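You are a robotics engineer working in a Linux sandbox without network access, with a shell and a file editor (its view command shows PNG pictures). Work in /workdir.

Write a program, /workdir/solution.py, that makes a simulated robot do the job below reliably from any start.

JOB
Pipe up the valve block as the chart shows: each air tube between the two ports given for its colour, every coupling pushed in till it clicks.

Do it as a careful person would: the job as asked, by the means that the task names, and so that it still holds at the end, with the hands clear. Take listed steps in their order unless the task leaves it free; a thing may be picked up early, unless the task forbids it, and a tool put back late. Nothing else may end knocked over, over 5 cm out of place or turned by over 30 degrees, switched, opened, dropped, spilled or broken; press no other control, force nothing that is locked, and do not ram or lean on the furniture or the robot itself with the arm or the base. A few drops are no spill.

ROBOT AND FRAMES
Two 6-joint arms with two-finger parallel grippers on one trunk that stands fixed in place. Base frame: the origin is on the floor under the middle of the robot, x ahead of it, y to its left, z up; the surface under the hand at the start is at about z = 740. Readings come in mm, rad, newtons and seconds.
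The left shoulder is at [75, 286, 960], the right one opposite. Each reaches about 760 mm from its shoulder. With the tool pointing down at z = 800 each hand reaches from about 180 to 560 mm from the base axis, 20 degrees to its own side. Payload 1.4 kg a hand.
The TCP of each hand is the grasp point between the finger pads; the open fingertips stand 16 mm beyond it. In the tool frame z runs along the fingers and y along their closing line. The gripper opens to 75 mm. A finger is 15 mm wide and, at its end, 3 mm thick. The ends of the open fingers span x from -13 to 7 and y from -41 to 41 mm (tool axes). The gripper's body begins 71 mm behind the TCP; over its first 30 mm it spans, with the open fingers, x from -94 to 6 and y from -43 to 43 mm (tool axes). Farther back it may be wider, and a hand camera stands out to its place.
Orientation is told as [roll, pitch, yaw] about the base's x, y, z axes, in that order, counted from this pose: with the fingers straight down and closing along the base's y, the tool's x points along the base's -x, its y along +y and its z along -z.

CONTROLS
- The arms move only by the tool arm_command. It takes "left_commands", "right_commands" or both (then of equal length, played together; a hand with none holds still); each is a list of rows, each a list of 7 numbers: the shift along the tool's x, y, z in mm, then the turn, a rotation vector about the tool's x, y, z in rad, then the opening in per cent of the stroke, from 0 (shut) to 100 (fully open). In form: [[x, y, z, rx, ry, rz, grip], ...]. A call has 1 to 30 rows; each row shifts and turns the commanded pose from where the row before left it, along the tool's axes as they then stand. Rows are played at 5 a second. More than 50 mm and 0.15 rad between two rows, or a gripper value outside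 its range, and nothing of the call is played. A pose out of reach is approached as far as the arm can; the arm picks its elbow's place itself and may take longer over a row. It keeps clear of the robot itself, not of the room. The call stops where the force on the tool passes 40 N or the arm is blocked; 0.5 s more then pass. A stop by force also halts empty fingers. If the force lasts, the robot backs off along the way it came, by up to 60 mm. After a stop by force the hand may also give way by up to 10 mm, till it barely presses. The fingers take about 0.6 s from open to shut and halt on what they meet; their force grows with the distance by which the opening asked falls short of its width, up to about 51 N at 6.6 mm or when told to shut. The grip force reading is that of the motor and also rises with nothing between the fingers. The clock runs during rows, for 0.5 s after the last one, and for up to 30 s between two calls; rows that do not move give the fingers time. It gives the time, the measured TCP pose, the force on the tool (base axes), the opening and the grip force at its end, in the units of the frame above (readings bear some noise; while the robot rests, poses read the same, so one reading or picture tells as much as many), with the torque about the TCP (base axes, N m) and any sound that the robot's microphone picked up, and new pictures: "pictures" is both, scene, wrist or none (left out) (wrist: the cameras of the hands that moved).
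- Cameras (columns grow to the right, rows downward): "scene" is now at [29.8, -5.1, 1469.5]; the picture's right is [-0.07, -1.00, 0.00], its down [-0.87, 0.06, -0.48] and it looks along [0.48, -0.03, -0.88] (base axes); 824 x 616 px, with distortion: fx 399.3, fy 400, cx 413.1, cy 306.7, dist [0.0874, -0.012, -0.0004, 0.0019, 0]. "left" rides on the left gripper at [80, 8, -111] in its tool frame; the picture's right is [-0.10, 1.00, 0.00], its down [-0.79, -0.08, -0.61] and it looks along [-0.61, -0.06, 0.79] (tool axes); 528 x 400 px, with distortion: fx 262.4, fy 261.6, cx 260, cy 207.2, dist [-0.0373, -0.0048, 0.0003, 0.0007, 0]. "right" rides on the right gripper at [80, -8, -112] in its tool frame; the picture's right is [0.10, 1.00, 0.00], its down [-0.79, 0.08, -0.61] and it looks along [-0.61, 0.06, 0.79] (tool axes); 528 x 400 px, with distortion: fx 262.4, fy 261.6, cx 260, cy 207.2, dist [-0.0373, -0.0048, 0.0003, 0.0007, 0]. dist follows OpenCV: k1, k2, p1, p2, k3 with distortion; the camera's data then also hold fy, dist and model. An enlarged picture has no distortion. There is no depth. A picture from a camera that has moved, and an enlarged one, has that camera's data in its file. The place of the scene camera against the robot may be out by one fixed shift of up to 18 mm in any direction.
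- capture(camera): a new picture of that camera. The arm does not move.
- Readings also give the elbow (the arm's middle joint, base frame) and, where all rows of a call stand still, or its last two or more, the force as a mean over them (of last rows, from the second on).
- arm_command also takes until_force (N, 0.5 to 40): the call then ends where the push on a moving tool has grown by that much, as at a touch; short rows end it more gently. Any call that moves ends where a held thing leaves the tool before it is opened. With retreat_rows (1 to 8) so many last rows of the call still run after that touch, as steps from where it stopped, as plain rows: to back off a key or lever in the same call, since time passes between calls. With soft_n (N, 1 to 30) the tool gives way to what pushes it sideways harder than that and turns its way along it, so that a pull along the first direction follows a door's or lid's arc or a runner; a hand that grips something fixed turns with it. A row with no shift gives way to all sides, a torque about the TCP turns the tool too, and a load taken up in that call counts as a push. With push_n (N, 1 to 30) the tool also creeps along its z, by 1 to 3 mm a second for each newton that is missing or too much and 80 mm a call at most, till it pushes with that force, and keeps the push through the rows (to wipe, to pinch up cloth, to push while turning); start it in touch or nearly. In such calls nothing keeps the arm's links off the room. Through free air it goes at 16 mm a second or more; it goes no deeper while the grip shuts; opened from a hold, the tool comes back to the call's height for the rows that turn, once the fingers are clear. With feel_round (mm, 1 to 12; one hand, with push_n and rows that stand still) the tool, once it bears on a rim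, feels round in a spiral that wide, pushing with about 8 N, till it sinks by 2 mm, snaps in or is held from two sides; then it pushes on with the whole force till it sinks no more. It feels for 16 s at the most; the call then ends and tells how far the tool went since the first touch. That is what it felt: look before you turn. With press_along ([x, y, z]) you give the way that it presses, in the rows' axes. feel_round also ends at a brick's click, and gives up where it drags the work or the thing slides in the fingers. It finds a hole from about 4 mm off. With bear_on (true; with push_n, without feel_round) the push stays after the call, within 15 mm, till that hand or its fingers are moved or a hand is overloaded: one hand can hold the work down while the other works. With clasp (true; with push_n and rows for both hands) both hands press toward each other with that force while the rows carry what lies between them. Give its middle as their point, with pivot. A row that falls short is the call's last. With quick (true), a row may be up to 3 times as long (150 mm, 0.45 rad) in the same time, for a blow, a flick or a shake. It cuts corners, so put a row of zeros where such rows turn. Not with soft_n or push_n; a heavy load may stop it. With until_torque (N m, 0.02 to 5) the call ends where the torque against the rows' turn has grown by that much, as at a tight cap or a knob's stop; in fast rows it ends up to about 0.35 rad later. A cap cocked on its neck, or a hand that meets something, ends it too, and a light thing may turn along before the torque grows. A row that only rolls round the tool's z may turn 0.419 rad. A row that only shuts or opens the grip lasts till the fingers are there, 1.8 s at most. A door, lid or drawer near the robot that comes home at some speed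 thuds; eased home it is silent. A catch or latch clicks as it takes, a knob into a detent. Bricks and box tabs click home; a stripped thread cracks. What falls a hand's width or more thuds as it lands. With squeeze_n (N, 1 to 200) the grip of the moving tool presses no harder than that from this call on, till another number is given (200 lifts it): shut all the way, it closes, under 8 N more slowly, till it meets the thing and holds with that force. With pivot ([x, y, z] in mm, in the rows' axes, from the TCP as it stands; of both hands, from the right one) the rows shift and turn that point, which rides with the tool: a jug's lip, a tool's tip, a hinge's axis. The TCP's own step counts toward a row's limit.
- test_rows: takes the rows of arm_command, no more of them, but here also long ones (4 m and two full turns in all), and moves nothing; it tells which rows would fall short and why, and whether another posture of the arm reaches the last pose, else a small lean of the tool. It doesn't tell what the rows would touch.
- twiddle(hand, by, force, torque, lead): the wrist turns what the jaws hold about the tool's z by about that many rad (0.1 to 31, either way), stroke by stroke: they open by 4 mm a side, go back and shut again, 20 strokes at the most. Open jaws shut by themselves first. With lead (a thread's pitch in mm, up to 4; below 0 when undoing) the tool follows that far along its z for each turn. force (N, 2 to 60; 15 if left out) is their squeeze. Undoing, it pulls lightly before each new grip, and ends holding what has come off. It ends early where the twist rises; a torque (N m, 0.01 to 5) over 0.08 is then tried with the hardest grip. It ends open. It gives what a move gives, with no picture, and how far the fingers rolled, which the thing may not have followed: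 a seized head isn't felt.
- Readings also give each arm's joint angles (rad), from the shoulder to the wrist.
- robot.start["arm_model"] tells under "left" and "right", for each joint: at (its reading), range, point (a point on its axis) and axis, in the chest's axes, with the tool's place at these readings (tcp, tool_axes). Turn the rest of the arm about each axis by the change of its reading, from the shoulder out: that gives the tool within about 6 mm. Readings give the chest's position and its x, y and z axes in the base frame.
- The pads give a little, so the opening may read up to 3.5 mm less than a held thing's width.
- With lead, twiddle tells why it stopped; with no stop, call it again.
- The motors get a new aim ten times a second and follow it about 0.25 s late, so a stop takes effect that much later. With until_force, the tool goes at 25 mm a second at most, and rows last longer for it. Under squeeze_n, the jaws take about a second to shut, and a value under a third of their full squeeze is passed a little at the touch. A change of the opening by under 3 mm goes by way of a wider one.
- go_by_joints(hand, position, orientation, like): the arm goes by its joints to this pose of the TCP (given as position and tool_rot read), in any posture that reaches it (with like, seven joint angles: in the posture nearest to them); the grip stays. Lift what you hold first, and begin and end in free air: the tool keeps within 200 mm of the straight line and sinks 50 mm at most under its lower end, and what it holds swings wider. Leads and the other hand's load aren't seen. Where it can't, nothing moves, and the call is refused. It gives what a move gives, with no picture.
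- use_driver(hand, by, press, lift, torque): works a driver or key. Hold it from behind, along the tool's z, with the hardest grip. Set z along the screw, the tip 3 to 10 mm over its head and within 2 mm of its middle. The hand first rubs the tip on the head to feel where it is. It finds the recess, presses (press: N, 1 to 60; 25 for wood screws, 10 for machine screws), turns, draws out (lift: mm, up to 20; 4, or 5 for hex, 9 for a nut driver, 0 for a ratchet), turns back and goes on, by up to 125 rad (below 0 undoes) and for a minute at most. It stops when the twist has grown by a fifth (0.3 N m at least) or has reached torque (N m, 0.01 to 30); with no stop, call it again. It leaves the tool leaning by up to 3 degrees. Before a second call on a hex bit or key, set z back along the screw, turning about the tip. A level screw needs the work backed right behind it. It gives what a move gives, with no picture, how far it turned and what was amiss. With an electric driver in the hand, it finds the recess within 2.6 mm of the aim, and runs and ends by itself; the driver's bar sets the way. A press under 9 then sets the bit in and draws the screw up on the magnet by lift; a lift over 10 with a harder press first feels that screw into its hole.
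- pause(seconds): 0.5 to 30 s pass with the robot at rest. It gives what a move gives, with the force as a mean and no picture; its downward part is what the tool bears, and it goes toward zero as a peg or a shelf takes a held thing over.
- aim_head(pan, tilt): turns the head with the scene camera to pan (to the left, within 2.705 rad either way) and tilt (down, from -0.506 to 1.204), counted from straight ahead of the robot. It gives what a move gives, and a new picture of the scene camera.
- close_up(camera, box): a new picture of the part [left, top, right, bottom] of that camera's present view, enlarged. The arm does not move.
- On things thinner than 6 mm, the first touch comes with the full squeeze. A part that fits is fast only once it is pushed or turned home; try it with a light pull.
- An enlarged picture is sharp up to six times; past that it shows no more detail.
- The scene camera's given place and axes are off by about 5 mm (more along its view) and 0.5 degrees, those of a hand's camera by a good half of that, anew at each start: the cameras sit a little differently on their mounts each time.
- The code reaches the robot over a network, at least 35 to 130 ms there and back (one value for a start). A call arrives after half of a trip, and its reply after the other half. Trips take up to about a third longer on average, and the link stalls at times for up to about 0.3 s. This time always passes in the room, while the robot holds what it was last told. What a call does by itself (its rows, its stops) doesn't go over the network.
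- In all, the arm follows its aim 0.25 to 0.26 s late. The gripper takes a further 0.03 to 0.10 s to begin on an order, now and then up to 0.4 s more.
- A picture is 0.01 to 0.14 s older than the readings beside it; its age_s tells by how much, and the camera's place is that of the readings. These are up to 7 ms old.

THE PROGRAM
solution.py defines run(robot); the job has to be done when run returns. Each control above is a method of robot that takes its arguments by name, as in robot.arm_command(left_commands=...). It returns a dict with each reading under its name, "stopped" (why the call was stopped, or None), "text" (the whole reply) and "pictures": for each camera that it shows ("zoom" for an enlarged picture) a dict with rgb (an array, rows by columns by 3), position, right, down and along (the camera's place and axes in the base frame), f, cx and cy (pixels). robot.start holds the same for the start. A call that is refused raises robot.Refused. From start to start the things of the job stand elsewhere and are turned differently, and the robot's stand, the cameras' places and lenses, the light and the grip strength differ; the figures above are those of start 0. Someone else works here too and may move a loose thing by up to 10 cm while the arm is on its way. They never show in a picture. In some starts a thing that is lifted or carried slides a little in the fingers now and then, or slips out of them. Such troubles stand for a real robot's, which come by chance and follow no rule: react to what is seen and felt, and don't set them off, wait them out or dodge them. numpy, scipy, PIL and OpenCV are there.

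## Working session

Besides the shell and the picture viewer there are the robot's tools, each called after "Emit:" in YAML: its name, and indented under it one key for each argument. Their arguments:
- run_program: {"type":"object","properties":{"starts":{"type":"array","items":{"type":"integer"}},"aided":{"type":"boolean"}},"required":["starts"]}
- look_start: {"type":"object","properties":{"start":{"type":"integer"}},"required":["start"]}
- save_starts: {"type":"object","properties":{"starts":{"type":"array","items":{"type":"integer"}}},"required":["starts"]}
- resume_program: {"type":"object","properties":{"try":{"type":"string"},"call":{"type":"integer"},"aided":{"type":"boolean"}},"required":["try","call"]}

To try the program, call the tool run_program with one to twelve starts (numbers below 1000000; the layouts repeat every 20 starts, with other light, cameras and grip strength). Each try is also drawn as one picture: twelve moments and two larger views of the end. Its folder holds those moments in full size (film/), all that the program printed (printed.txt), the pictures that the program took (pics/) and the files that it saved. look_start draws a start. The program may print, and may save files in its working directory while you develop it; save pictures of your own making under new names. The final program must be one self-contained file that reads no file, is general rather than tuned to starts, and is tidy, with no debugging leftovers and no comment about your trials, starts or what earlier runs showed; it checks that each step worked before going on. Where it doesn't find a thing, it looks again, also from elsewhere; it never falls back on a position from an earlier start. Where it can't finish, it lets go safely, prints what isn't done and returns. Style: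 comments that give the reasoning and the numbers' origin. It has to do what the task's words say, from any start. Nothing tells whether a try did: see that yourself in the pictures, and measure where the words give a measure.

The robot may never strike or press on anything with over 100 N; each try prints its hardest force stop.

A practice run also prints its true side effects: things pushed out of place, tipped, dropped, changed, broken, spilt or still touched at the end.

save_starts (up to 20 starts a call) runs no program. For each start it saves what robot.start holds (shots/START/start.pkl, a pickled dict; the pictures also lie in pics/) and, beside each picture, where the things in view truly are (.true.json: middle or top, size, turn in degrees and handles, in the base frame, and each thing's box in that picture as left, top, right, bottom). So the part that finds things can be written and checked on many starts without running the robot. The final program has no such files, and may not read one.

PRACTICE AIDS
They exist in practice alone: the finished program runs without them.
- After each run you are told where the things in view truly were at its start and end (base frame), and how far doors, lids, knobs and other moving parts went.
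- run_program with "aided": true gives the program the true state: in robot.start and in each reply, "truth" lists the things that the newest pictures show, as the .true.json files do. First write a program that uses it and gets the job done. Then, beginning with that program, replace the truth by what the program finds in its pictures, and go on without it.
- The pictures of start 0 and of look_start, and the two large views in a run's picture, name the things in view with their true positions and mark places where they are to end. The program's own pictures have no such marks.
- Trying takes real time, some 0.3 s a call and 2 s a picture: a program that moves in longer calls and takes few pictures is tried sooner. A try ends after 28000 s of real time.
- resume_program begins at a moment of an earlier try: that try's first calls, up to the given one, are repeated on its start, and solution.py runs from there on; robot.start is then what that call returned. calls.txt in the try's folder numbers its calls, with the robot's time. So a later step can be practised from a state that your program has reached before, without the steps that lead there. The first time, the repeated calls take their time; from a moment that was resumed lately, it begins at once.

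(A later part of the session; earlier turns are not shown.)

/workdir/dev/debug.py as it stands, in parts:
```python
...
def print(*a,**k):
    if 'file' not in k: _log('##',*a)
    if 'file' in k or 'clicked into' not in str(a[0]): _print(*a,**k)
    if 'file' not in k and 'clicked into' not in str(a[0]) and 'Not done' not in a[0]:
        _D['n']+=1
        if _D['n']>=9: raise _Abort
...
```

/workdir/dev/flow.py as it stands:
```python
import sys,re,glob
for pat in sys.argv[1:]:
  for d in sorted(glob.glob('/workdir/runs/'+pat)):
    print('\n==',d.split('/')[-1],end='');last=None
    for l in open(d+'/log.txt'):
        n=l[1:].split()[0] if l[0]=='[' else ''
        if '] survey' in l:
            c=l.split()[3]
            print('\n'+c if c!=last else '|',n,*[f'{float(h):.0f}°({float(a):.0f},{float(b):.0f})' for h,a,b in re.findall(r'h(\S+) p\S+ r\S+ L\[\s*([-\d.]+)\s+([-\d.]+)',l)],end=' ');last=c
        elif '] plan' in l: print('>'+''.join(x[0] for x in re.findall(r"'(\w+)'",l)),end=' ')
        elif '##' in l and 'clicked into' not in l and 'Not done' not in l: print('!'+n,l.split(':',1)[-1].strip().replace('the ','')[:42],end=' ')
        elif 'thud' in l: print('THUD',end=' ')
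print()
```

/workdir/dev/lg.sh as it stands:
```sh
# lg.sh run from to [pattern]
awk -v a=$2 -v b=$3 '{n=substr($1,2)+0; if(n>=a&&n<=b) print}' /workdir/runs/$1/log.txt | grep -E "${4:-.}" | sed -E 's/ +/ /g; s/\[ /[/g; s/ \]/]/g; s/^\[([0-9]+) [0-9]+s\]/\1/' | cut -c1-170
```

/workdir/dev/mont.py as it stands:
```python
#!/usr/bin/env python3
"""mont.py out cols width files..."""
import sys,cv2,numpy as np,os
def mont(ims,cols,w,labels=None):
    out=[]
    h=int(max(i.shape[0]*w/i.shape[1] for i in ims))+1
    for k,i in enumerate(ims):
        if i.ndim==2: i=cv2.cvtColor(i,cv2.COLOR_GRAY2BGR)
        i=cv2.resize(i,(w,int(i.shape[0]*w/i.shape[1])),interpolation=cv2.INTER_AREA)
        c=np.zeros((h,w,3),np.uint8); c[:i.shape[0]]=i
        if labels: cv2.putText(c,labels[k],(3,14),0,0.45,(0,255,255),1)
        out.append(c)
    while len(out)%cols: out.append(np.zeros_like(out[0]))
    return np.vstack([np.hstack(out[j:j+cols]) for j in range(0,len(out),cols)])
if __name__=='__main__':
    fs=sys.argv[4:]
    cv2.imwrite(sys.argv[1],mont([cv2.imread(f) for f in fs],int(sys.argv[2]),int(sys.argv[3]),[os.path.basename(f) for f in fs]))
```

```bash
cd /workdir; python dev/flow.py '031*'; grep -n "blue" runs/031_start5/log.txt | head -20; ls runs/031_start5
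```

```text
== 031_start0
green 34 -80°(-142,302) -80°(-192,293) >Cl | 65 -22°(-72,107) -16°(-138,62) >Pl4 | 104 32°(-69,95) >PlC 
yellow 139 94°(-85,-196) 94°(-135,-198) >Cr | 170 22°(-98,-71) 26°(-70,-115) >Pr3 | 205 -40°(-67,-93) >PrD 
blue 239 -120°(-131,172) -120°(-173,200) >Cl | 269 -29°(-66,241) -31°(-97,181) >Pl1 | 305 34°(-62,226) >PlB 
orange 340 71°(-26,-275) 69°(20,-293) >Cr | 370 34°(-103,-187) 38°(-70,-243) >Pr6 | 406 -38°(-69,-224) >PrE 
black 440 -73°(91,348) -71°(44,334) >Cl | 470 -35°(-72,309) -30°(-94,238) >Pl2 | 503 60°(-79,253) >PlA 
red 541 67°(-128,-285) 64°(-172,-263) >Cr | 571 31°(-94,-247) 30°(-72,-306) >Pr5 | 607 -61°(-74,-258) >PrF 
== 031_start2
green 34 -103°(-130,232) -102°(-80,224) >Cl | 65 -24°(-71,97) -30°(-101,31) >PlC | 102 -41°(-101,32) >Pl4 
yellow 137 108°(-17,-234) 106°(-65,-248) >Cr | 168 27°(-95,-60) 38°(-109,-128) >Pr3 | 209 -40°(-99,-119) >PrD 
blue 251 -86°(4,328) -87°(-46,325) >Cl | 283 -17°(-127,186) -25°(-86,242) >Pl1 | 318 38°(-81,227) >PlB 
orange 354 91°(91,-326) 90°(40,-328) >Cr | 388 25°(-97,-182) 34°(-72,-219) >Pr6 | 422 -31°(-70,-202) >PrE 
black 461 -125°(84,288) >Cl | 495 -34°(-90,266) -170°(-180,269) >Cl | 526 -25°(-100,252) -80°(-158,353) >Pl2 !530 out of left arm's reach | 534 -25°(-100,252) -80°(-158,353) >Pl2 !536 out of left arm's reach | 540 -24°(-100,252) -80°(-158,353) >Pl2 | 578 22°(-146,227) >PlA 
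red 614 88°(-191,-252) 88°(-141,-255) >Cr | 643 28°(-75,-294) 27°(-101,-234) >Pr5 | 678 -57°(-80,-248) >PrF 
== 031_start3
green 34 -126°(-141,311) -126°(-182,339) >Cl | 65 -22°(-107,32) -27°(-68,97) >Pr4 | 100 22°(-66,88) >PlC 
yellow 135 59°(-72,-234) 59°(-115,-208) >Cr | 170 11°(-60,-89) 13°(-34,-140) >PrD | 205 -7°(-61,-90) >Pr3 
blue 256 -129°(-112,209) -127°(-150,242) >Cl | 288 -35°(-75,295) -28°(-99,233) >Pl1 | 324 54°(-67,272) >PlB 
orange 362 86°(150,-213) 84°(201,-218) >Cr !385 tube is not in fingers | 390 82°(150,-214) 89°(201,-219) >Cr | 425 34°(-71,-237) 21°(-102,-186) >Pr6 !474 coupling did not click into port 6 | 480 -15°(-68,-222) -23°(-61,-205) >Pr6 | 523 -37°(-67,-224) >PrE 
black 560 -106°(36,276) -104°(88,277) >Cl | 596 -27°(-61,262) -24°(-113,214) >Pl2 | 633 54°(-57,238) >PlA 
red 669 98°(-138,-343) 104°(-92,-339) >Cr | 700 25°(-65,-298) 26°(-86,-238) >Pr5 | 735 -59°(-70,-255) >PrF 
== 031_start5
green 34 -58°(-26,268) -57°(-72,249) >Cl | 65 -28°(-97,47) -30°(-75,108) >Pr4 | 102 31°(-70,94) >PlC 
yellow 140 82°(-107,-174) 82°(-57,-182) >Cr | 172 26°(-90,-75) 30°(-84,-142) >Pr3 | 206 -39°(-77,-131) >PrD 
blue 240 -102°(-154,230) -108°(-112,238) >Cl | 268 -29°(-99,185) -31°(-67,246) >Pl1 | 302 34°(-63,234) >PlB 
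orange 337 87°(-26,-324) 96°(24,-322) >Cr | 368 31°(-94,-187) 38°(-70,-234) >Pr6 | 404 -31°(-68,-217) >PrE 
black 439 -70°(100,325) -71°(147,342) >Cl | 470 -32°(-70,275) -32°(-100,236) >Pl2 | 508 59°(-66,239) >PlA !523 left arm stopped: stopped in row 7 (left h | 528 55°(-60,226) >PlA 
red 563 81°(-160,-305) 80°(-111,-315) >Cr | 593 29°(-69,-299) 29°(-91,-241) >Pr5 | 629 -61°(-71,-254) >PrF 
== 031_start7
green 34 -52°(-24,265) -52°(15,297) >Cl | 65 -23°(-147,70) -38°(-101,125) >Pl4 | 104 41°(-95,109) >PlC 
yellow 139 65°(-108,-241) 64°(-153,-220) >Cr | 169 37°(-66,-129) 38°(-100,-78) >Pr3 | 203 -37°(-63,-110) >PrD 
blue 238 -110°(-72,170) -110°(-120,185) >Cl | 268 -39°(-100,222) -38°(-63,279) >Pl1 | 309 44°(-58,260) >PlB 
orange 345 81°(33,-334) 81°(82,-343) >Cr | 378 29°(-101,-202) 41°(-72,-235) >Pr6 | 415 -37°(-68,-215) >PrE 
black 450 -69°(144,296) -69°(97,278) >Cl | 482 -43°(-111,238) -34°(-66,299) >Pl2 | 518 58°(-71,249) >PlA 
red 556 84°(-26,-332) 84°(-76,-327) >Cr | 586 49°(-126,-250) 50°(-79,-296) >Pr5 | 620 -60°(-77,-254) >PrF 
== 031_start9
green 34 -74°(-140,314) -74°(-92,328) >Cl | 65 -29°(-93,37) -26°(-70,103) >Pl4 | 100 25°(-67,93) >PlC 
yellow 135 54°(-18,-309) 54°(-58,-279) >Cr | 166 23°(-83,-114) 17°(-134,-72) >Pr3 | 201 -35°(-79,-102) >PrD 
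blue 236 -59°(-175,196) -60°(-132,222) >Cl | 265 -34°(-78,321) -25°(-89,242) >Pl1 | 302 56°(-78,297) >PlB 
orange 338 105°(89,-304) 104°(40,-317) >Cr | 368 30°(-90,-167) 30°(-71,-207) >Pr6 | 403 -28°(-69,-190) >PrE 
black 437 -94°(210,255) -92°(160,259) >Cl | 467 -23°(-78,250) -36°(-64,284) >Pl2 | 504 58°(-67,240) >PlA 
red 542 104°(-201,-189) 103°(-152,-178) >Cr | 571 21°(-69,-305) 24°(-93,-235) >Pr5 | 609 -62°(-76,-256) >PrF 
134:[240 268s] survey blue ['[332.6 179.1 747. ] h-102.0 p-0.1 r0 L[-153.5  229.7]', '[374.7 187.7 747. ] h-108.3 p-0.1 r0 L[-111.5  238.1]'] 1110
146:[268 307s] survey blue ['[387.2 134.4 747. ] h-29.1 p-0.3 r0 L[-99.2 184.8]', '[419.2 196.  747. ] h-31.3 p-0.1 r0 L[-66.9 246.2]'] 1193
167:[297 337s] ## blue: clicked into port 1
169:[302 343s] survey blue ['[423.1 183.7 747. ] h33.7 p-0.3 r0 L[-63.1 233.9]'] 1086
192:[332 372s] ## blue: clicked into port B
calls.txt
film
film.png
log.txt
pics
printed.txt
rec.pkl
solution.py
```

```bash
cd /workdir; sh dev/lg.sh 031_start5 285 335 | cut -c1-220; grep -c HEARD runs/031_start5/log.txt; grep HEARD runs/031_start5/log.txt | cut -c1-200; sh dev/lg.sh 031_start5 508 530 | cut -c1-220
```

```text
285 settle 1 [0.6 0.1 -0.7] lag [-5 8 -9 -4 -4 -8]
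286 held [-1.9 0.3 -2.] yaw,pitch [-0.1 2.2] tip [-1.9 0.2 -0.9] [0.74] 12.4
287 ports ['[0.4 -0.6 -0.5]0.89', '[-0.6 -0.4 -0.2]0.36']
287 learn left moved [0.1 0.5 0.3] [-0. 0. 0.1] err [-2.2 -12.2 6.] [-1.7 -2.9 -0.1]
294 press 6 tip [2.3 0.1 -2.9] h0.1 p-0.3 r-0 F [-4.0, -1.2, -4.6] 12.4
295 press 22 tip [4.5 0.4 -3.4] h-0.1 p-1.0 r-0 F [2.3, -2.0, -2.8] 12.4
297 press -3 tip [4.1 0.4 -3.2] h0.0 p-1.1 r-0 F [-3.2, 1.2, -1.3] 12.4
297 ## blue: clicked into port 1
298 opening 26.0 26.4 0.0 [464.3 44.8 780.] h0.4 p-0.1 r-0
302 survey blue ['[423.1 183.7 747.] h33.7 p-0.3 r0 L[-63.1 233.9]'] 1086
302 plan ('Plugging', 'left', '[423.1 183.7 747.] h33.7 p-0.3 r0 t40', 'B') 0.0s
304 sight [421.3 183. 747.2] h33.9 p-1.5 r0 d [-1.9 0.4 0.2] [0.91, 0.9]
306 settle 2 [0.5 0.8 -1.] lag [-1 8 -5 1 -1 3]
307 sight [422.8 183.7 745.5] h33.3 p-0.2 r0 d [1.7 -0.3 -1.6] [0.7, 0.92]
308 settle 1 [-1.2 0.4 -0.4] lag [-1 8 -5 1 -1 3]
310 opening 0.0 12.4 49.7 [421.3 183.3 745.1] h33.6 p-0.4 r-0
312 held [1.5 0.2 0.2] yaw,pitch [-0.3 0.4] tip [1.5 0. 0.4] [0.91] 12.4
314 ports ['[-0.2 -2. -0.2]1.00', '[-2.4 -2.1 0.6]0.58']
314 learn left moved [1. 1.7 -0.2] [0. -0.1 0.3] err [-2. -8.9 7.4] [-1.2 -3.2 0.3]
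317 settle 2 [1.2 -0.5 -0.5] lag [-6 4 2 -14 -4 -4]
318 held [0. 0.2 0.5] yaw,pitch [-0.1 0.2] tip [0. 0.1 0.6] [0.89] 12.4
319 ports ['[2.1 2.3 -0.5]0.93', '[1.9 2.1 -0.5]0.46']
319 learn left moved [-0.9 -1.9 0.1] [-0. -0.1 -0.2] err [-2.6 -10.7 7.6] [-1.2 -3.3 0.1]
320 settle 1 [-0.8 -0.1 -1.3] lag [-6 4 2 -14 -4 -4]
321 held [0.4 0.2 0.4] yaw,pitch [-0.1 0.2] tip [0.4 0.1 0.5] [0.87] 12.4
322 ports ['[1.2 0.3 -0.7]0.82', '[1.7 0. -0.8]0.74']
322 learn left moved [-0.2 -0. 0.5] [-0. 0. -0.] err [-2.6 -10.4 8.1] [-1.2 -3.3 0.1]
329 press 6 tip [5.2 -0.2 1.2] h0.3 p0.2 r-0 F [-7.1, 0.2, 1.1] 12.4
330 HEARD snap STOP None
330 press 22 tip [8.1 -1.1 0.4] h0.1 p-0.0 r0 F [-1.6, -0.1, 2.5] 12.4
331 press -6 tip [6.2 -1.6 -0.5] h-0.2 p-0.9 r-0 F [2.1, 1.4, 1.8] 12.4
332 press -3 tip [8.4 -0.5 0.3] h0.1 p-0.4 r-0 F [-1.7, 0.5, 3.3] 12.4
332 ## blue: clicked into port B
333 opening 26.0 26.4 0.1 [466. 131.1 781.6] h0.2 p-0.2 r-0
12
[95 107s] HEARD snap STOP None
[133 145s] HEARD snap STOP None
[199 225s] HEARD snap STOP None
[233 259s] HEARD snap STOP None
[330 370s] HEARD snap STOP None
[397 452s] HEARD snap STOP None
[432 486s] HEARD snap STOP None
[501 574s] HEARD snap STOP None
[523 602s] HEARD None STOP stopped in row 7 (left hand): the held thing left the tool; the commanded pose is now the measured one
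[556 638s] HEARD snap STOP None
[622 717s] HEARD snap STOP None
[655 752s] HEARD snap STOP None
508 survey black ['[420. 189.2 747.] h59.3 p-0.1 r0 L[-66.2 239.4]'] 2564
508 plan ('Plugging', 'left', '[420. 189.2 747.] h59.3 p-0.1 r0 t40', 'A') 0.0s
510 sight [419.2 190.4 744.9] h57.8 p0.3 r0 d [0.7 1.3 -2.1] [0.82, 0.87]
512 settle 2 [0.4 -0.6 -0.8] lag [-1 8 -2 -7 4 -9]
513 sight [419.2 190.3 744.7] h57.7 p-0.0 r0 d [-0. -0.1 -0.1] [0.9, 0.89]
518 settle 5 [-0.1 -0.4 0.3] lag [-5 -7 1 -2 -2 -10]
520 opening 0.0 12.4 50.0 [419.9 190. 747.5] h57.7 p-0.0 r-0
522 held [-3.3 0.4 -1.2] yaw,pitch [0.9 -2.1] tip [-3.4 0.9 -2.3] [0.97] 12.4
523 HEARD None STOP stopped in row 7 (left hand): the held thing left the tool; the commanded pose is now the measured one
523 ## black: the left arm stopped: stopped in row 7 (left hand): the held thing left the tool; the commanded pose is now the measured one
524 opening 26.0 26.0 0.1 [409.3 175.2 810.] h36.2 p-7.6 r-1
528 survey black ['[425.7 175.9 747.] h55.1 p-0.1 r0 L[-60.5 226.1]'] 2549
528 plan ('Plugging', 'left', '[425.7 175.9 747.] h55.1 p-0.1 r0 t40', 'A') 0.0s
530 sight [424.3 176.3 745.7] h55.1 p0.4 r0 d [-0.5 1.3 -1.3] [0.85, 0.83]
```

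View /workdir/runs/031_start5/film.png

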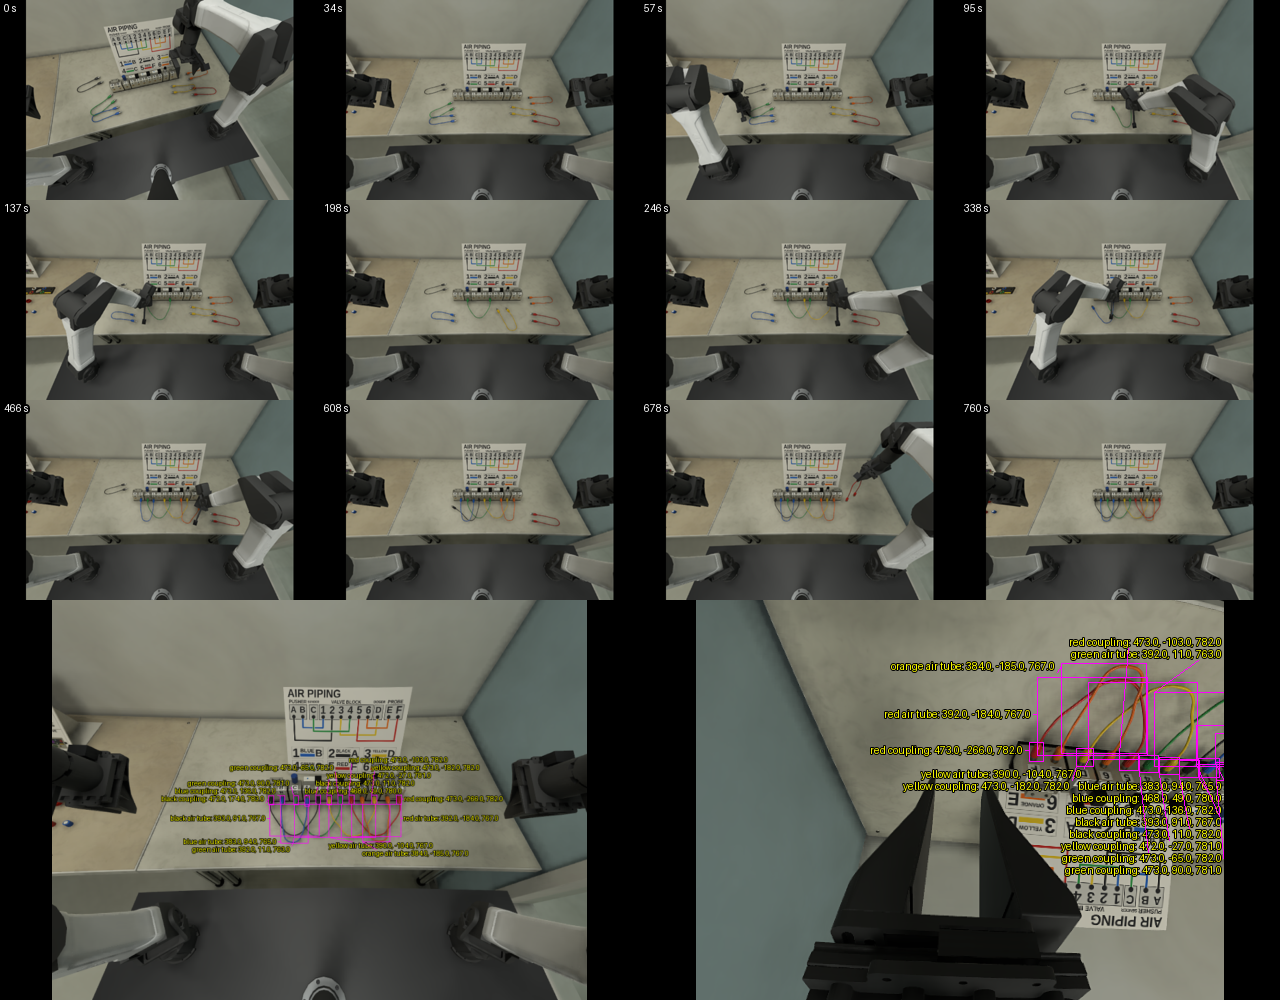

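```bash
cd /workdir; cat dev/tips.py; python dev/tips.py '031*' | cut -c1-250 | head -90
```

```text
from util import *
import vis as S,re
np.set_printoptions(precision=1)
for run in sys.argv[1:]:
  for d in sorted(glob.glob('runs/'+run)):
    rec=pickle.load(open(d+'/rec.pkl','rb'));P={r[1]:r for r in rec if r[0]=='play'};print(d)
    B=S.Fixture(*rec[-1][2][0],());L=open(d+'/log.txt').read().split('\n')
    for l,nx in zip(L,L[1:]):
        if 'press 6 ' in l:
            n=int(l[1:].split()[0]);T=[B.local(P[m][8][0]+30*P[m][8][1]) for m in range(n-2,n+2) if m in P]
            k=np.abs(S.PORT_LEFT-T[0][1]).argmin()
            print(n,P[n][2][0],S.PORT_NAMES[k],'snap' if 'snap' in nx else 'MISS',*[re.sub(' +',' ',str(t-[0,S.PORT_LEFT[k],0])) for t in T],'q3 %.2f'%P[n][4][2],((P[n-1][3]-P[n-1][4])*1e3).round().astype(int))
runs/031_start0
96 l 4 snap [-0.7 0.4 0.4] [ 0.9 0.5 -0.4] [6.4 2. 1.7] [ 9.5 -0.2 -0.1] q3 1.47 [-2  5 -2 -9  1  0]
131 l C snap [-0.9 -0.3 -0.2] [ 0.6 1. -0.2] [4.5 2. 1.5] [ 8.5 0.9 -0.1] q3 2.07 [ -1  11  -4 -16   2   4]
197 r 3 snap [-1. -0.3 -0.4] [0.1 0.3 0.4] [ 4. -0.8 0.7] [8. 0.6 0. ] q3 1.81 [ -6  11  -3 -19   2   3]
231 r D snap [-3.9 -0.5 0.4] [-3.1 -0.5 0.2] [ 1.4 -0.8 1.8] [ 4.3 -0.9 0.2] q3 2.27 [ -5  18  -9 -16   1  -3]
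297 l 1 snap [-1.3 0.3 0. ] [-0.1 0.4 -0.1] [3.9 1.9 1.6] [ 7.5 -0.5 -0.1] q3 1.92 [ -3  12  -6 -17   0   0]
332 l B snap [-0.5 -0.3 -0. ] [ 0.2 -0.5 -0.2] [4.5 1.1 1.5] [ 8.4 -0.2 0.3] q3 2.19 [ -5  13  -6 -13   3  -3]
398 r 6 snap [-1.7 0.2 0.3] [-0.3 -0.3 0.1] [ 3. -0.7 1.6] [7.6 0.2 0.4] q3 2.12 [ -6  12  -6 -15  -1   0]
432 r E snap [-3.8 0.7 0.7] [-2.7 -0.2 0.1] [ 1.3 -0.5 1.6] [5. 0.4 0.1] q3 2.33 [ -5  18 -12 -11   1   1]
495 l 2 snap [-1.2 -0.3 -1.4] [ 1. 0.2 -0. ] [6.6 1.5 1.6] [ 9.7 -0.5 -0.1] q3 1.80 [-7  8 -6 -5  0 -4]
533 l A snap [ 0.2 0.4 -0.1] [ 0.7 -0.8 -0.8] [5.7 1. 1.2] [ 9.1 -1.9 -0.1] q3 2.27 [-7  7 -4 -9  2 -6]
599 r 5 snap [-1.3 -0.2 -1. ] [-0. 0.1 -0.1] [ 3.7 -0.6 1.4] [8.4 0.8 0. ] q3 2.06 [ -5  13 -12  -4   1   3]
634 r F snap [-0.3 -0. 0.5] [ 0. -0.2 0. ] [3.9 0.5 1.7] [ 7.9 -0. 0.5] q3 2.29 [  0  13  -6 -12   5   1]
runs/031_start2
94 l C snap [ 0.3 0.1 -0.4] [ 1.2 -0.8 0.1] [6.1 2.2 2.1] [10. 1.8 1. ] q3 1.92 [-5 10 -9 -4 -4 -2]
129 l 4 snap [-4.2 -0. 0.2] [-2.8 0.7 0.5] [2.6 1.9 1.5] [5.2 0.6 0.6] q3 1.45 [ -5   9   1 -30  -9  -5]
201 r 3 snap [-0.3 -0.2 1. ] [ 1. -0.3 0. ] [ 6.4 -1.6 1.3] [10.3 0. 1. ] q3 1.22 [ -6   3   4 -19  -1  -5]
243 r D snap [-4.1 -0.1 0.6] [-2.8 -0. 0.5] [ 1.9 -0.9 1.6] [ 4.5 -0.2 0.4] q3 1.99 [ -7  16  -8 -21  -1  -5]
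310 l 1 snap [-0.9 -0.4 -0.4] [ 1.4 -0. 0.1] [5.3 1.3 1.2] [ 9.4 -0.1 0.7] q3 1.82 [ -3   4   3 -16  -3  -2]
346 l B snap [ 0. -0.5 0.4] [0.7 0.1 0.1] [4.8 0.9 1.6] [ 8.9 -0.9 0.3] q3 2.01 [  1  10   0 -16   2   0]
414 r 6 snap [-4.2 -0.3 0.5] [-2.7 -0.6 0.5] [ 1.1 -1.5 2.2] [ 4.4 -0.6 0.5] q3 1.86 [ -5  17  -9 -22   1  -4]
453 r E snap [-3.6 -0.2 0. ] [-2.9 -0.3 0. ] [ 1. -1.1 1.8] [ 5.1 -0.6 0.4] q3 2.08 [ -1  15 -10 -17  -1  -1]
570 l 2 snap [-0.7 0.2 -0.2] [ 1.8 0.1 -0.2] [5.6 1.3 1. ] [10.3 -0.1 -0.1] q3 1.72 [  1  -2  15 -23   4   0]
606 l A snap [ 0.7 -0.3 0.4] [-1.8 0.4 -5.5] [ 4.9 0.4 -0. ] [ 9.3 -1. -1.4] q3 1.99 [ -7  -8   7 -22   0  -3]
670 r 5 snap [-0.6 -0.7 -0.5] [-0.4 -0.6 -0.7] [ 4.6 -1.2 1.6] [6.9 1.9 0.9] q3 1.70 [  0  16 -15 -22   4   1]
707 r F snap [-0.3 -0.1 0.3] [ 0.8 0. -0.1] [ 4.1 -0.3 1.6] [9.2 0.3 0.5] q3 2.10 [  4  14 -10 -15   7   1]
runs/031_start3
92 r 4 snap [-0.4 -0.2 0.4] [ 0.9 -0.5 0.4] [ 5.7 -2. 2.1] [ 9.6 -0.5 0.4] q3 1.96 [-4  8 -6 -7 -3  2]
127 l C snap [-0.1 0.1 0.1] [ 0.8 0.5 -0.1] [4.2 1.3 1.7] [ 8.9 -0.1 0.2] q3 2.01 [ -3   6  -4 -13  -1  -2]
197 r D snap [-4.6 -0.1 0.2] [-3.4 -0.2 0.2] [ 0.9 -1.7 2.1] [ 3.9 -0.6 -0.1] q3 2.30 [ -4  14  -7 -12   1  -1]
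230 r 3 MISS [-6.3 0.6 0.2] [-5.5 0.3 -2.2] [-3. -1.8 -1.1] [-4.7 -0.2 -7.6] q3 1.93 [-2 -1 -1 -6  7 -1]
248 r 3 snap [-4.8 -0.6 0. ] [-3.6 -0.7 -0.3] [ 1.1 -2.6 1.3] [ 4.1 -0.8 -0.4] q3 1.92 [-10   3   7 -30  -7  -2]
316 l 1 snap [-0.3 -0.3 0.6] [ 1. 0.5 -0.1] [4.9 1.7 1. ] [ 9.6 0.7 -0.1] q3 1.88 [ -1   8 -10  -3   2  -4]
354 l B snap [-1.3 0.3 0.7] [-0.1 0.7 0.4] [4.3 1.2 1.4] [7.6 0.1 0.6] q3 2.04 [ -2  11 -10 -11   1   1]
452 r 6 MISS [-0.7 0.4 -0.1] [-0.7 -0.6 -2.3] [ 1.5 -2.2 -0.9] [ 0.1 -2.2 -7.7] q3 2.18 [-7  5 -7 -9  2 -3]
471 r 6 MISS [-1.9 0.4 -0.8] [-1. -1.2 -3. ] [ 0.8 -2.9 -1.8] [-0.5 -1.5 -6.1] q3 2.14 [ -8   0   1 -25  -2  -2]
515 r 6 snap [-1.4 -0.1 0.1] [ 0.3 -0.4 -0.2] [ 3.1 -2.1 1.7] [ 7.3 -0.2 0.5] q3 2.21 [ -9  10  -1 -20  -6  -3]
552 r E snap [ 0.2 -0.1 0. ] [ 0.4 -0.3 0. ] [ 3.7 -1.4 2. ] [ 9.1 -0.1 0.1] q3 2.36 [ -9  11  -3 -16  -9 -10]
625 l 2 snap [ 0.3 -0.4 -0.4] [ 1.1 -0. -0.1] [6.1 1.3 1.1] [10.3 -0.1 0.1] q3 1.74 [ 0  7 -9 -2  2 -5]
661 l A snap [ 0.3 -0.5 0.1] [ 1.5 0.5 -0.3] [4.7 1.1 1.4] [10. -0.6 0.3] q3 2.22 [ 0  3 -8  2 -1 -2]
727 r 5 snap [-0.6 -0.3 0.4] [ 1. 0.3 -0.4] [ 5.3 -2.9 1.6] [ 9.1 -0.5 -0.3] q3 2.09 [ -8   1   7 -16  -8  -4]
764 r F snap [-0.9 -0.4 0.1] [ 0.5 -0.9 -0. ] [ 4.1 -1.4 1.6] [ 8.5 -1.1 -0.4] q3 2.38 [ -6   9  -1 -17  -5  -5]
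runs/031_start5
94 r 4 snap [0. 0.1 0.2] [ 1.5 -0.3 -0.5] [ 6.2 -2.1 0.9] [ 9.7 -0.5 -0.2] q3 1.99 [-4  5 -5 -4 -2  3]
132 l C snap [-0.9 -0.4 0.1] [ 0.5 1.9 -0.6] [4.2 1.2 0.1] [ 8.4 2.1 -0.2] q3 1.97 [ -8  10  -5 -19 -13 -10]
198 r 3 snap [-4.1 0.7 0.8] [-3.1 0.5 0.6] [ 1.2 -1.5 2.1] [4.4 0.8 0.6] q3 1.89 [ -8  10  -2 -18   0  -1]
232 r D snap [-0.1 0.3 -0.1] [ 0.5 0.4 -0.1] [ 4.9 -1.2 1.5] [8.6 0.2 0.1] q3 2.30 [ -9   7  -3 -13  -1  -6]
294 l 1 MISS [-1. -0. -0.3] [-0.1 0.7 -2.4] [ 2.3 0.1 -2.9] [ 4.5 0.4 -3.4] q3 1.79 [ -6   2  -5 -17   3  -4]
329 l B snap [-0.9 0.1 0.5] [0.6 0.5 0.3] [ 5.2 -0.2 1.2] [ 8.1 -1.1 0.4] q3 2.08 [ -8  12  -6 -18  -3  -5]
396 r 6 snap [-0.8 -1.1 0.5] [ 0.8 -1.5 -0. ] [ 5. -3.2 1.2] [7.9 0.8 0.1] q3 2.21 [ -6   6 -10  -9  -1  -8]
431 r E snap [-0.3 0.2 -0.1] [ 0.5 0.1 -0.1] [ 5.4 -1.3 1.1] [8.8 0.1 0. ] q3 2.36 [-5  9 -9 -4  1 -3]
500 l 2 snap [0.3 0.8 0.8] [ 1.4 0.3 -0.3] [6.5 0.2 0.6] [10.1 0.3 0.2] q3 1.69 [ -8   8  -7 -11   0  -6]
555 l A snap [-0.2 0.2 -0.1] [0.7 0.1 0. ] [ 4.9 -0.4 1.1] [ 8.9 -0.6 2.2] q3 2.17 [-3  7 -7 -4  0  0]
621 r 5 snap [-0.6 -0.3 -0.6] [ 0.3 -0.9 -0.6] [ 5.7 -2.7 1.1] [ 8.2 0.2 -0.2] q3 2.09 [-13   8  -5 -15 -12 -13]
654 r F snap [-0.3 0.7 0.2] [0.1 0.4 0. ] [ 3.3 -1.3 2. ] [8.8 1.7 0.1] q3 2.39 [ -8  12 -14  -5   2 -10]
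runs/031_start7
96 l 4 snap [-0.6 0.5 -1.3] [-0.3 -1.1 -0.7] [6.6 1.5 0.8] [ 9.4 -0.4 -0.9] q3 1.44 [ -5   9 -13   1   6   1]
131 l C snap [0. 0.1 0.4] [ 1. -0.2 0.3] [4.7 1. 1.4] [ 9.3 0.1 -0. ] q3 2.06 [ -4   8  -3 -12   0  -5]
195 r 3 snap [-1. -0.1 0.4] [-0.3 -0.1 0.4] [ 4.1 -0.6 1.5] [7.8 0.1 0.2] q3 1.82 [ -6  14 -12 -14   0  -1]
230 r D snap [-4.3 -0.1 0.5] [-3.3 -0.1 0.4] [ 0.6 -0.5 1.6] [ 4.1 -0.6 0.7] q3 2.28 [ -7  18 -14 -15  -3   2]
301 l 1 snap [-0.6 0.9 -0.3] [ 1. 0.1 -0.2] [5.6 1.3 1.3] [ 9.7 -0.1 -0.2] q3 1.92 [  2  12 -16   0   3   6]
337 l B snap [-1. -1.3 0.2] [0.4 0. 0.2] [4.5 0.4 1.4] [ 8.4 -0.8 0.1] q3 2.16 [ -1   8  -4 -12  -3   3]
407 r 6 snap [ 0.1 -0.3 0. ] [ 0.3 -0.2 0.1] [ 4.8 -0.2 1.3] [8.5 0.9 0.3] q3 2.16 [ -2  15 -12  -8   4   2]
442 r E snap [-4.3 -0.3 0.4] [-3. 1. 0.1] [ 1.8 -0.6 1.6] [ 4.7 -0.1 0.3] q3 2.33 [ -5  23 -16 -15   2   2]
510 l 2 snap [-1.6 -0.8 0.1] [ 1.3 -0.2 -0. ] [6.2 0.4 1.9] [10.1 -0.6 0.4] q3 1.79 [ -3   5 -16  10  -2   5]
548 l A snap [-0.2 0.6 -0.5] [ 1.4 0.2 -0.2] [6.4 0.4 1.6] [ 9.8 -1.7 0.4] q3 2.26 [ 2  4 -8 -1  5  5]
612 r 5 snap [-0.9 0.1 0.6] [0.1 0.2 0.6] [ 3.4 -0.1 1.8] [8.3 0.1 0.5] q3 2.05 [ -8  16 -10 -18  -8  -4]
646 r F snap [-5. -0.4 0. ] [-3.4 0.1 0.2] [ 0. -0.2 1.3] [ 3.2 1. -0. ] q3 2.33 [ -1  20 -13 -14   1   1]
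runs/031_start9
92 l 4 snap [-0. 0.4 0.4] [0.1 0.4 0.4] [4.5 0.9 1.3] [8.3 0.6 0.5] q3 1.80 [ -6   4  -2 -18  -9  -2]
127 l C snap [-0.6 0.1 -0.2] [-0.1 0.1 -0.1] [4.3 0.8 1.1] [ 8.2 -0.3 1.4] q3 2.20 [  1   6  -4 -13   5   2]
193 r 3 snap [-0.5 -0.8 -0.7] [ 0.4 -0.2 -0.1] [ 5.3 -0.8 -0.1] [ 9. -0.6 -0.3] q3 1.24 [ -5   5   2 -18  -1  -6]
228 r D snap [-4.1 -0.4 0.5] [-2.6 -0.7 0.5] [1.8 0. 0.8] [ 5.3 -0.7 1.2] q3 1.94 [ -8  15  -7 -18  -5  -5]
294 l 1 snap [-0.7 -0.1 0.4] [ 0.4 -0. 0. ] [4.1 0.3 1.2] [ 8.4 -0.1 0.2] q3 2.10 [-2  7 -9 -7 -8 -2]
330 l B snap [-0.8 0.3 0.4] [0.5 0.3 0.4] [3.9 0.8 1.9] [ 8.5 -0.7 0.4] q3 2.25 [  2  12 -13  -5  -1  -1]
395 r 6 snap [-0.8 -0.5 0.5] [-0.1 -0.3 0.8] [ 3.6 -0.3 1.9] [ 8.2 -0.8 0.7] q3 1.78 [ -6  10  -1 -26   1  -1]
429 r E snap [-0.7 -0.7 -0.1] [ 0.3 -0.7 0.1] [ 3.9 -0.6 0.8] [ 8. -0.4 0.5] q3 2.04 [ -5  16  -7 -24  -2  -3]
496 l 2 snap [-1.3 -0.2 -0.9] [2.2 0.3 0.3] [6.8 0.5 1.1] [11.2 0. 0.5] q3 2.06 [ 0  7 -9 -2 -7 -2]
534 l A snap [0.6 0.6 0. ] [ 1.6 -0.1 0.4] [5.8 0.8 1.5] [11. -0.4 1.1] q3 2.32 [ 7  4 -7  0  8  5]
601 r 5 snap [-0. 0.6 -0. ] [1.1 0.4 0.3] [ 5.6 -0.2 0.9] [ 9.6 -0.5 0.1] q3 1.64 [ -8   6  -2 -16  -7  -3]
638 r F snap [-4.4 -0.1 0.1] [-3.1 -0.3 0.6] [1.9 0.3 1.5] [ 4.5 -0.4 0.1] q3 2.14 [ -4  19 -11 -19  -1  -3]
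```

```bash
cd /workdir; python - <<'E'
import glob,re
for f in sorted(glob.glob('runs/0[23]*/log.txt')):
    L=open(f).read().split('\n');last=-99;n=0
    for l in L:
        m=re.match(r'\[(\d+) ',l)
        if not m: continue
        c=int(m[1])
        if 'HEARD snap' in l or 'HEARD click' in l: last=c
        if 'clicked into' in l:
            n+=1
            if c-last>5: print(f,l)
E
grep -h HEARD runs/0[23]*/log.txt | sed 's/.*HEARD//' | cut -c1-70 | sed 's/[0-9]\+/N/g' | sort | uniq -c
```

```text
runs/027_start1/log.txt [468 556s] ## orange: clicked into port E
runs/031_start5/log.txt [297 337s] ## blue: clicked into port 1
      8  None STOP stopped in row N (left hand): the held thing left the tool;
      2  None STOP stopped in row N (right hand): the arm was blocked; the com
      7  None STOP stopped in row N (right hand): the held thing left the tool
    176  snap STOP None
      4  thud STOP None
```

```bash
cd /workdir; cat dev/ov.py dev/holds.py dev/util.py; sh dev/lg.sh 031_start5 268 290 held; sh dev/lg.sh 031_start3 205 250 held;  sh dev/lg.sh 031_start3 425 520 held
```

```text
from util import *
import vis as S
class Run:
    def __init__(s,name):
        s.d=sorted(glob.glob(f'/workdir/runs/{name}'))[-1];s.rec=pickle.load(open(s.d+'/rec.pkl','rb'));s.js=None
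    def get(s,kind,n): return [r for r in s.rec if r[0]==kind and r[1]==n]
    def view(s,n):
        _,_,o,ax,f,cx,cy,pos,*j=s.get('view',n)[0]
        if j: rgb=cv2.imdecode(j[0],1)
        else:
            s.js=s.js or {p:json.load(open(p)) for p in glob.glob(s.d+'/pics/*zoom.json')}
            p=min(s.js,key=lambda p:abs(s.js[p]['f']-f)+abs(s.js[p]['cx']-cx)+abs(s.js[p]['cy']-cy)+np.abs(s.js[p]['position']-pos).sum()+1e-4*abs(int(os.path.basename(p).split('_')[0])-n));rgb=load(p[:-5])['rgb']
        v=S.View(dict(rgb=rgb,f=f,cx=cx,cy=cy),o,ax);v.n=n;h=s.get('hand',n);v.fingers=None
        if h: v.pose=S.Pose(*h[0][3]);v.gap=h[0][4];v.fingers=v.cover(S.to_world(v.pose,x) for x in S.finger_solids(v.gap,0.3))
        return v
    def draw(s,n,gamma=1):
        n=min((r[1] for r in s.rec if r[0]=="view"),key=lambda k:abs(k-n))
        v=s.view(n);im=(255*(show(v)/255.)**gamma).astype('uint8')
        if v.fingers is not None: cv2.drawContours(im,cv2.findContours(v.fingers.astype('uint8'),0,1)[0],-1,(255,255,0))
        C=s.get('coupling',n)
        for r in C if v.fingers is None else sorted(C,key=lambda r:r[6])[-1:]: draw_coupling(S,im,v,S.Axis(*r[5]))
        for r in s.get('ports',n):
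            for p,q in r[4]:
                for u in v.project(p+S.hexagon_edges()[0][::3]@r[3].T): cv2.circle(im,tuple(np.round(u).astype(int)),1,(0,0,255),-1)
        for r in s.get('marks',n):
            for u in v.project(r[2]): cv2.circle(im,tuple(np.round(u).astype(int)),2,(255,0,255),-1)
        cv2.putText(im,str(n),(5,25),0,.8,(0,255,255),2);return im
if __name__=='__main__':
    os.system('rm -f /tmp/a.png')
    ims=[];cols,w,g=3,528,0.8
    for a in sys.argv[1:]:
        if 'start' in a: R=Run(a)
        elif a[0]=='c': cols=int(a[1:])
        elif a[0]=='w': w=int(a[1:])
        elif a[0]=='g': g=float(a[1:])
        else: ims.append(R.draw(int(a),g))
    cv2.imwrite('/tmp/a.png',mont(ims,min(cols,len(ims)),w))
from ov import *
import types
np.set_printoptions(precision=1)
F=S.frame_along(S.HAND_AHEAD,S.HAND_UP)
for name in sys.argv[1:]:
    R=Run(name);Q=[]
    for r in R.rec:
        if r[0]=='coupling' and R.get('hand',r[1]) and R.get('hand',r[1])[0][4]<16:
            v=R.view(r[1]);arm=types.SimpleNamespace(gap=12.2,look=lambda *a:(v,v.fingers),pose=v.pose,place=S.Axis(*r[3]))
            try: S.Job.measure_hold(S.Job,arm,r[2])
            except S.Setback: print(name,r[1],'bad');continue
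            new=(S.shifted(arm.held,30).point-S.shifted(S.GRIP,30).point)@F;old=(S.to_local(v.pose,S.shifted(S.Axis(*r[5]),30).point)-S.shifted(S.GRIP,30).point)@F
            Q.append(new)
            if np.abs(new-old)[1:].max()>.9: print(name,r[1],r[2],old,new)
    print(name,len(Q),np.mean(Q,0),np.std(Q,0))
import json,cv2,numpy as np,pickle,glob,os,sys
sys.path.insert(0,'/workdir'); sys.path.insert(0,'/workdir/dev')
from mont import mont
np.set_printoptions(precision=2,suppress=True,linewidth=170)
def load(p):
    p=p.replace('.png','')
    d=json.load(open(p+'.json')); d={k:(np.array(v,float) if isinstance(v,list) else v) for k,v in d.items()}
    d['rgb']=cv2.imread(p+'.png')[:,:,::-1].copy(); return d
def ray(d,u,v): return d['along']+d['right']*(u-d['cx'])/d['f']+d['down']*(v-d['cy'])/d['f']
def hit(d,u,v,z):
    r=ray(d,u,v); return d['position']+r*(z-d['position'][2])/r[2]
def hitp(d,u,v,p,n):
    r=ray(d,u,v); return d['position']+r*((p-d['position'])@n)/(r@n)
def truth(i):
    T={}
    for c in ('scene','left','right'):
        for t in json.load(open(f'/workdir/shots/{i%20}/pics/000_{c}.true.json'))['things']:
            if 'coupling' in t['name']: T[tuple(t['centre'])]=t
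    return list(T.values())
def show(view,k=1): 
    im=np.clip(view.rgb[:,:,::-1]*170,0,255).astype('uint8')
    return cv2.resize(im,None,fx=k,fy=k,interpolation=cv2.INTER_CUBIC) if k!=1 else im.copy()
def draw_coupling(S,im,view,ax,k=1,col=(255,0,255)):
    F=S.frame_along(ax.ahead,np.array([0.01,0.02,1.]))
    for prof in (S.SLEEVE+S.BODY,((S.PIN_TIP,1),(S.PIN_TIP-2,2.5))):
        uv=(view.project(ax.point+S.rings(prof)@F.T)+.5)*k-.5
        cv2.polylines(im,[cv2.convexHull(np.round(uv*16).astype('int32'))],True,col,1,cv2.LINE_AA,4)
277 held [-3. 0.3 -1.7] yaw,pitch [-0.3 2.3] tip [-3. 0.2 -0.5] [0.76] 12.4
283 held [-4.3 0.3 -0.5] yaw,pitch [0.1 9.3] tip [-4.7 0.3 4.4] [0.81] 12.4
286 held [-1.9 0.3 -2.] yaw,pitch [-0.1 2.2] tip [-1.9 0.2 -0.9] [0.74] 12.4
215 held [0. -0.2 2.] yaw,pitch [0.1 0.7] tip [0. -0.2 2.3] [0.49] 12.2
221 held [-0.5 -0.1 -2.7] yaw,pitch [1.2 -6.3] tip [-0.7 0.5 -6.] [0.94] 12.2
224 held [-0.1 -0.2 -2.4] yaw,pitch [-0.5 -3.9] tip [-0.2 -0.5 -4.4] [0.66] 12.2
238 held [0.7 -0.1 -2.9] yaw,pitch [0.8 -5.] tip [0.6 0.4 -5.5] [0.9] 12.2
241 held [0.7 -0.1 -2.9] yaw,pitch [0.8 -5.1] tip [0.6 0.3 -5.5] [0.9] 12.2
435 held [-1.5 -0.3 -2.2] yaw,pitch [-0.2 1.7] tip [-1.5 -0.4 -1.3] [0.62] 12.2
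441 held [-1.2 -0.1 -1.7] yaw,pitch [-0. 0.2] tip [-1.2 -0.1 -1.6] [0.56] 12.2
444 held [-1.1 -0.1 -1.8] yaw,pitch [-0. 0.2] tip [-1.1 -0.1 -1.7] [0.54] 12.2
460 held [0.5 0.1 -0.5] yaw,pitch [0.1 -4.2] tip [0.4 0.2 -2.7] [0.59] 12.2
463 held [-1.2 -0.2 -2.3] yaw,pitch [0.4 2.3] tip [-1.2 -0. -1.1] [0.63] 12.2
498 held [-3.6 -0.3 -2.1] yaw,pitch [-0.6 -2.2] tip [-3.7 -0.6 -3.3] [0.86] 12.2
504 held [-0.9 -0.2 -3.1] yaw,pitch [-0.7 -0.8] tip [-0.9 -0.5 -3.6] [0.84] 12.2
507 held [-1.1 -0.2 -3.1] yaw,pitch [-0.7 -0.9] tip [-1.1 -0.5 -3.5] [0.82] 12.2
```

```bash
cd /workdir; python dev/ov.py c3 w520 g0.7 031_start5 277 283 286 031_start3 215 221 224 435 444 504
```

```text
(no output)
```

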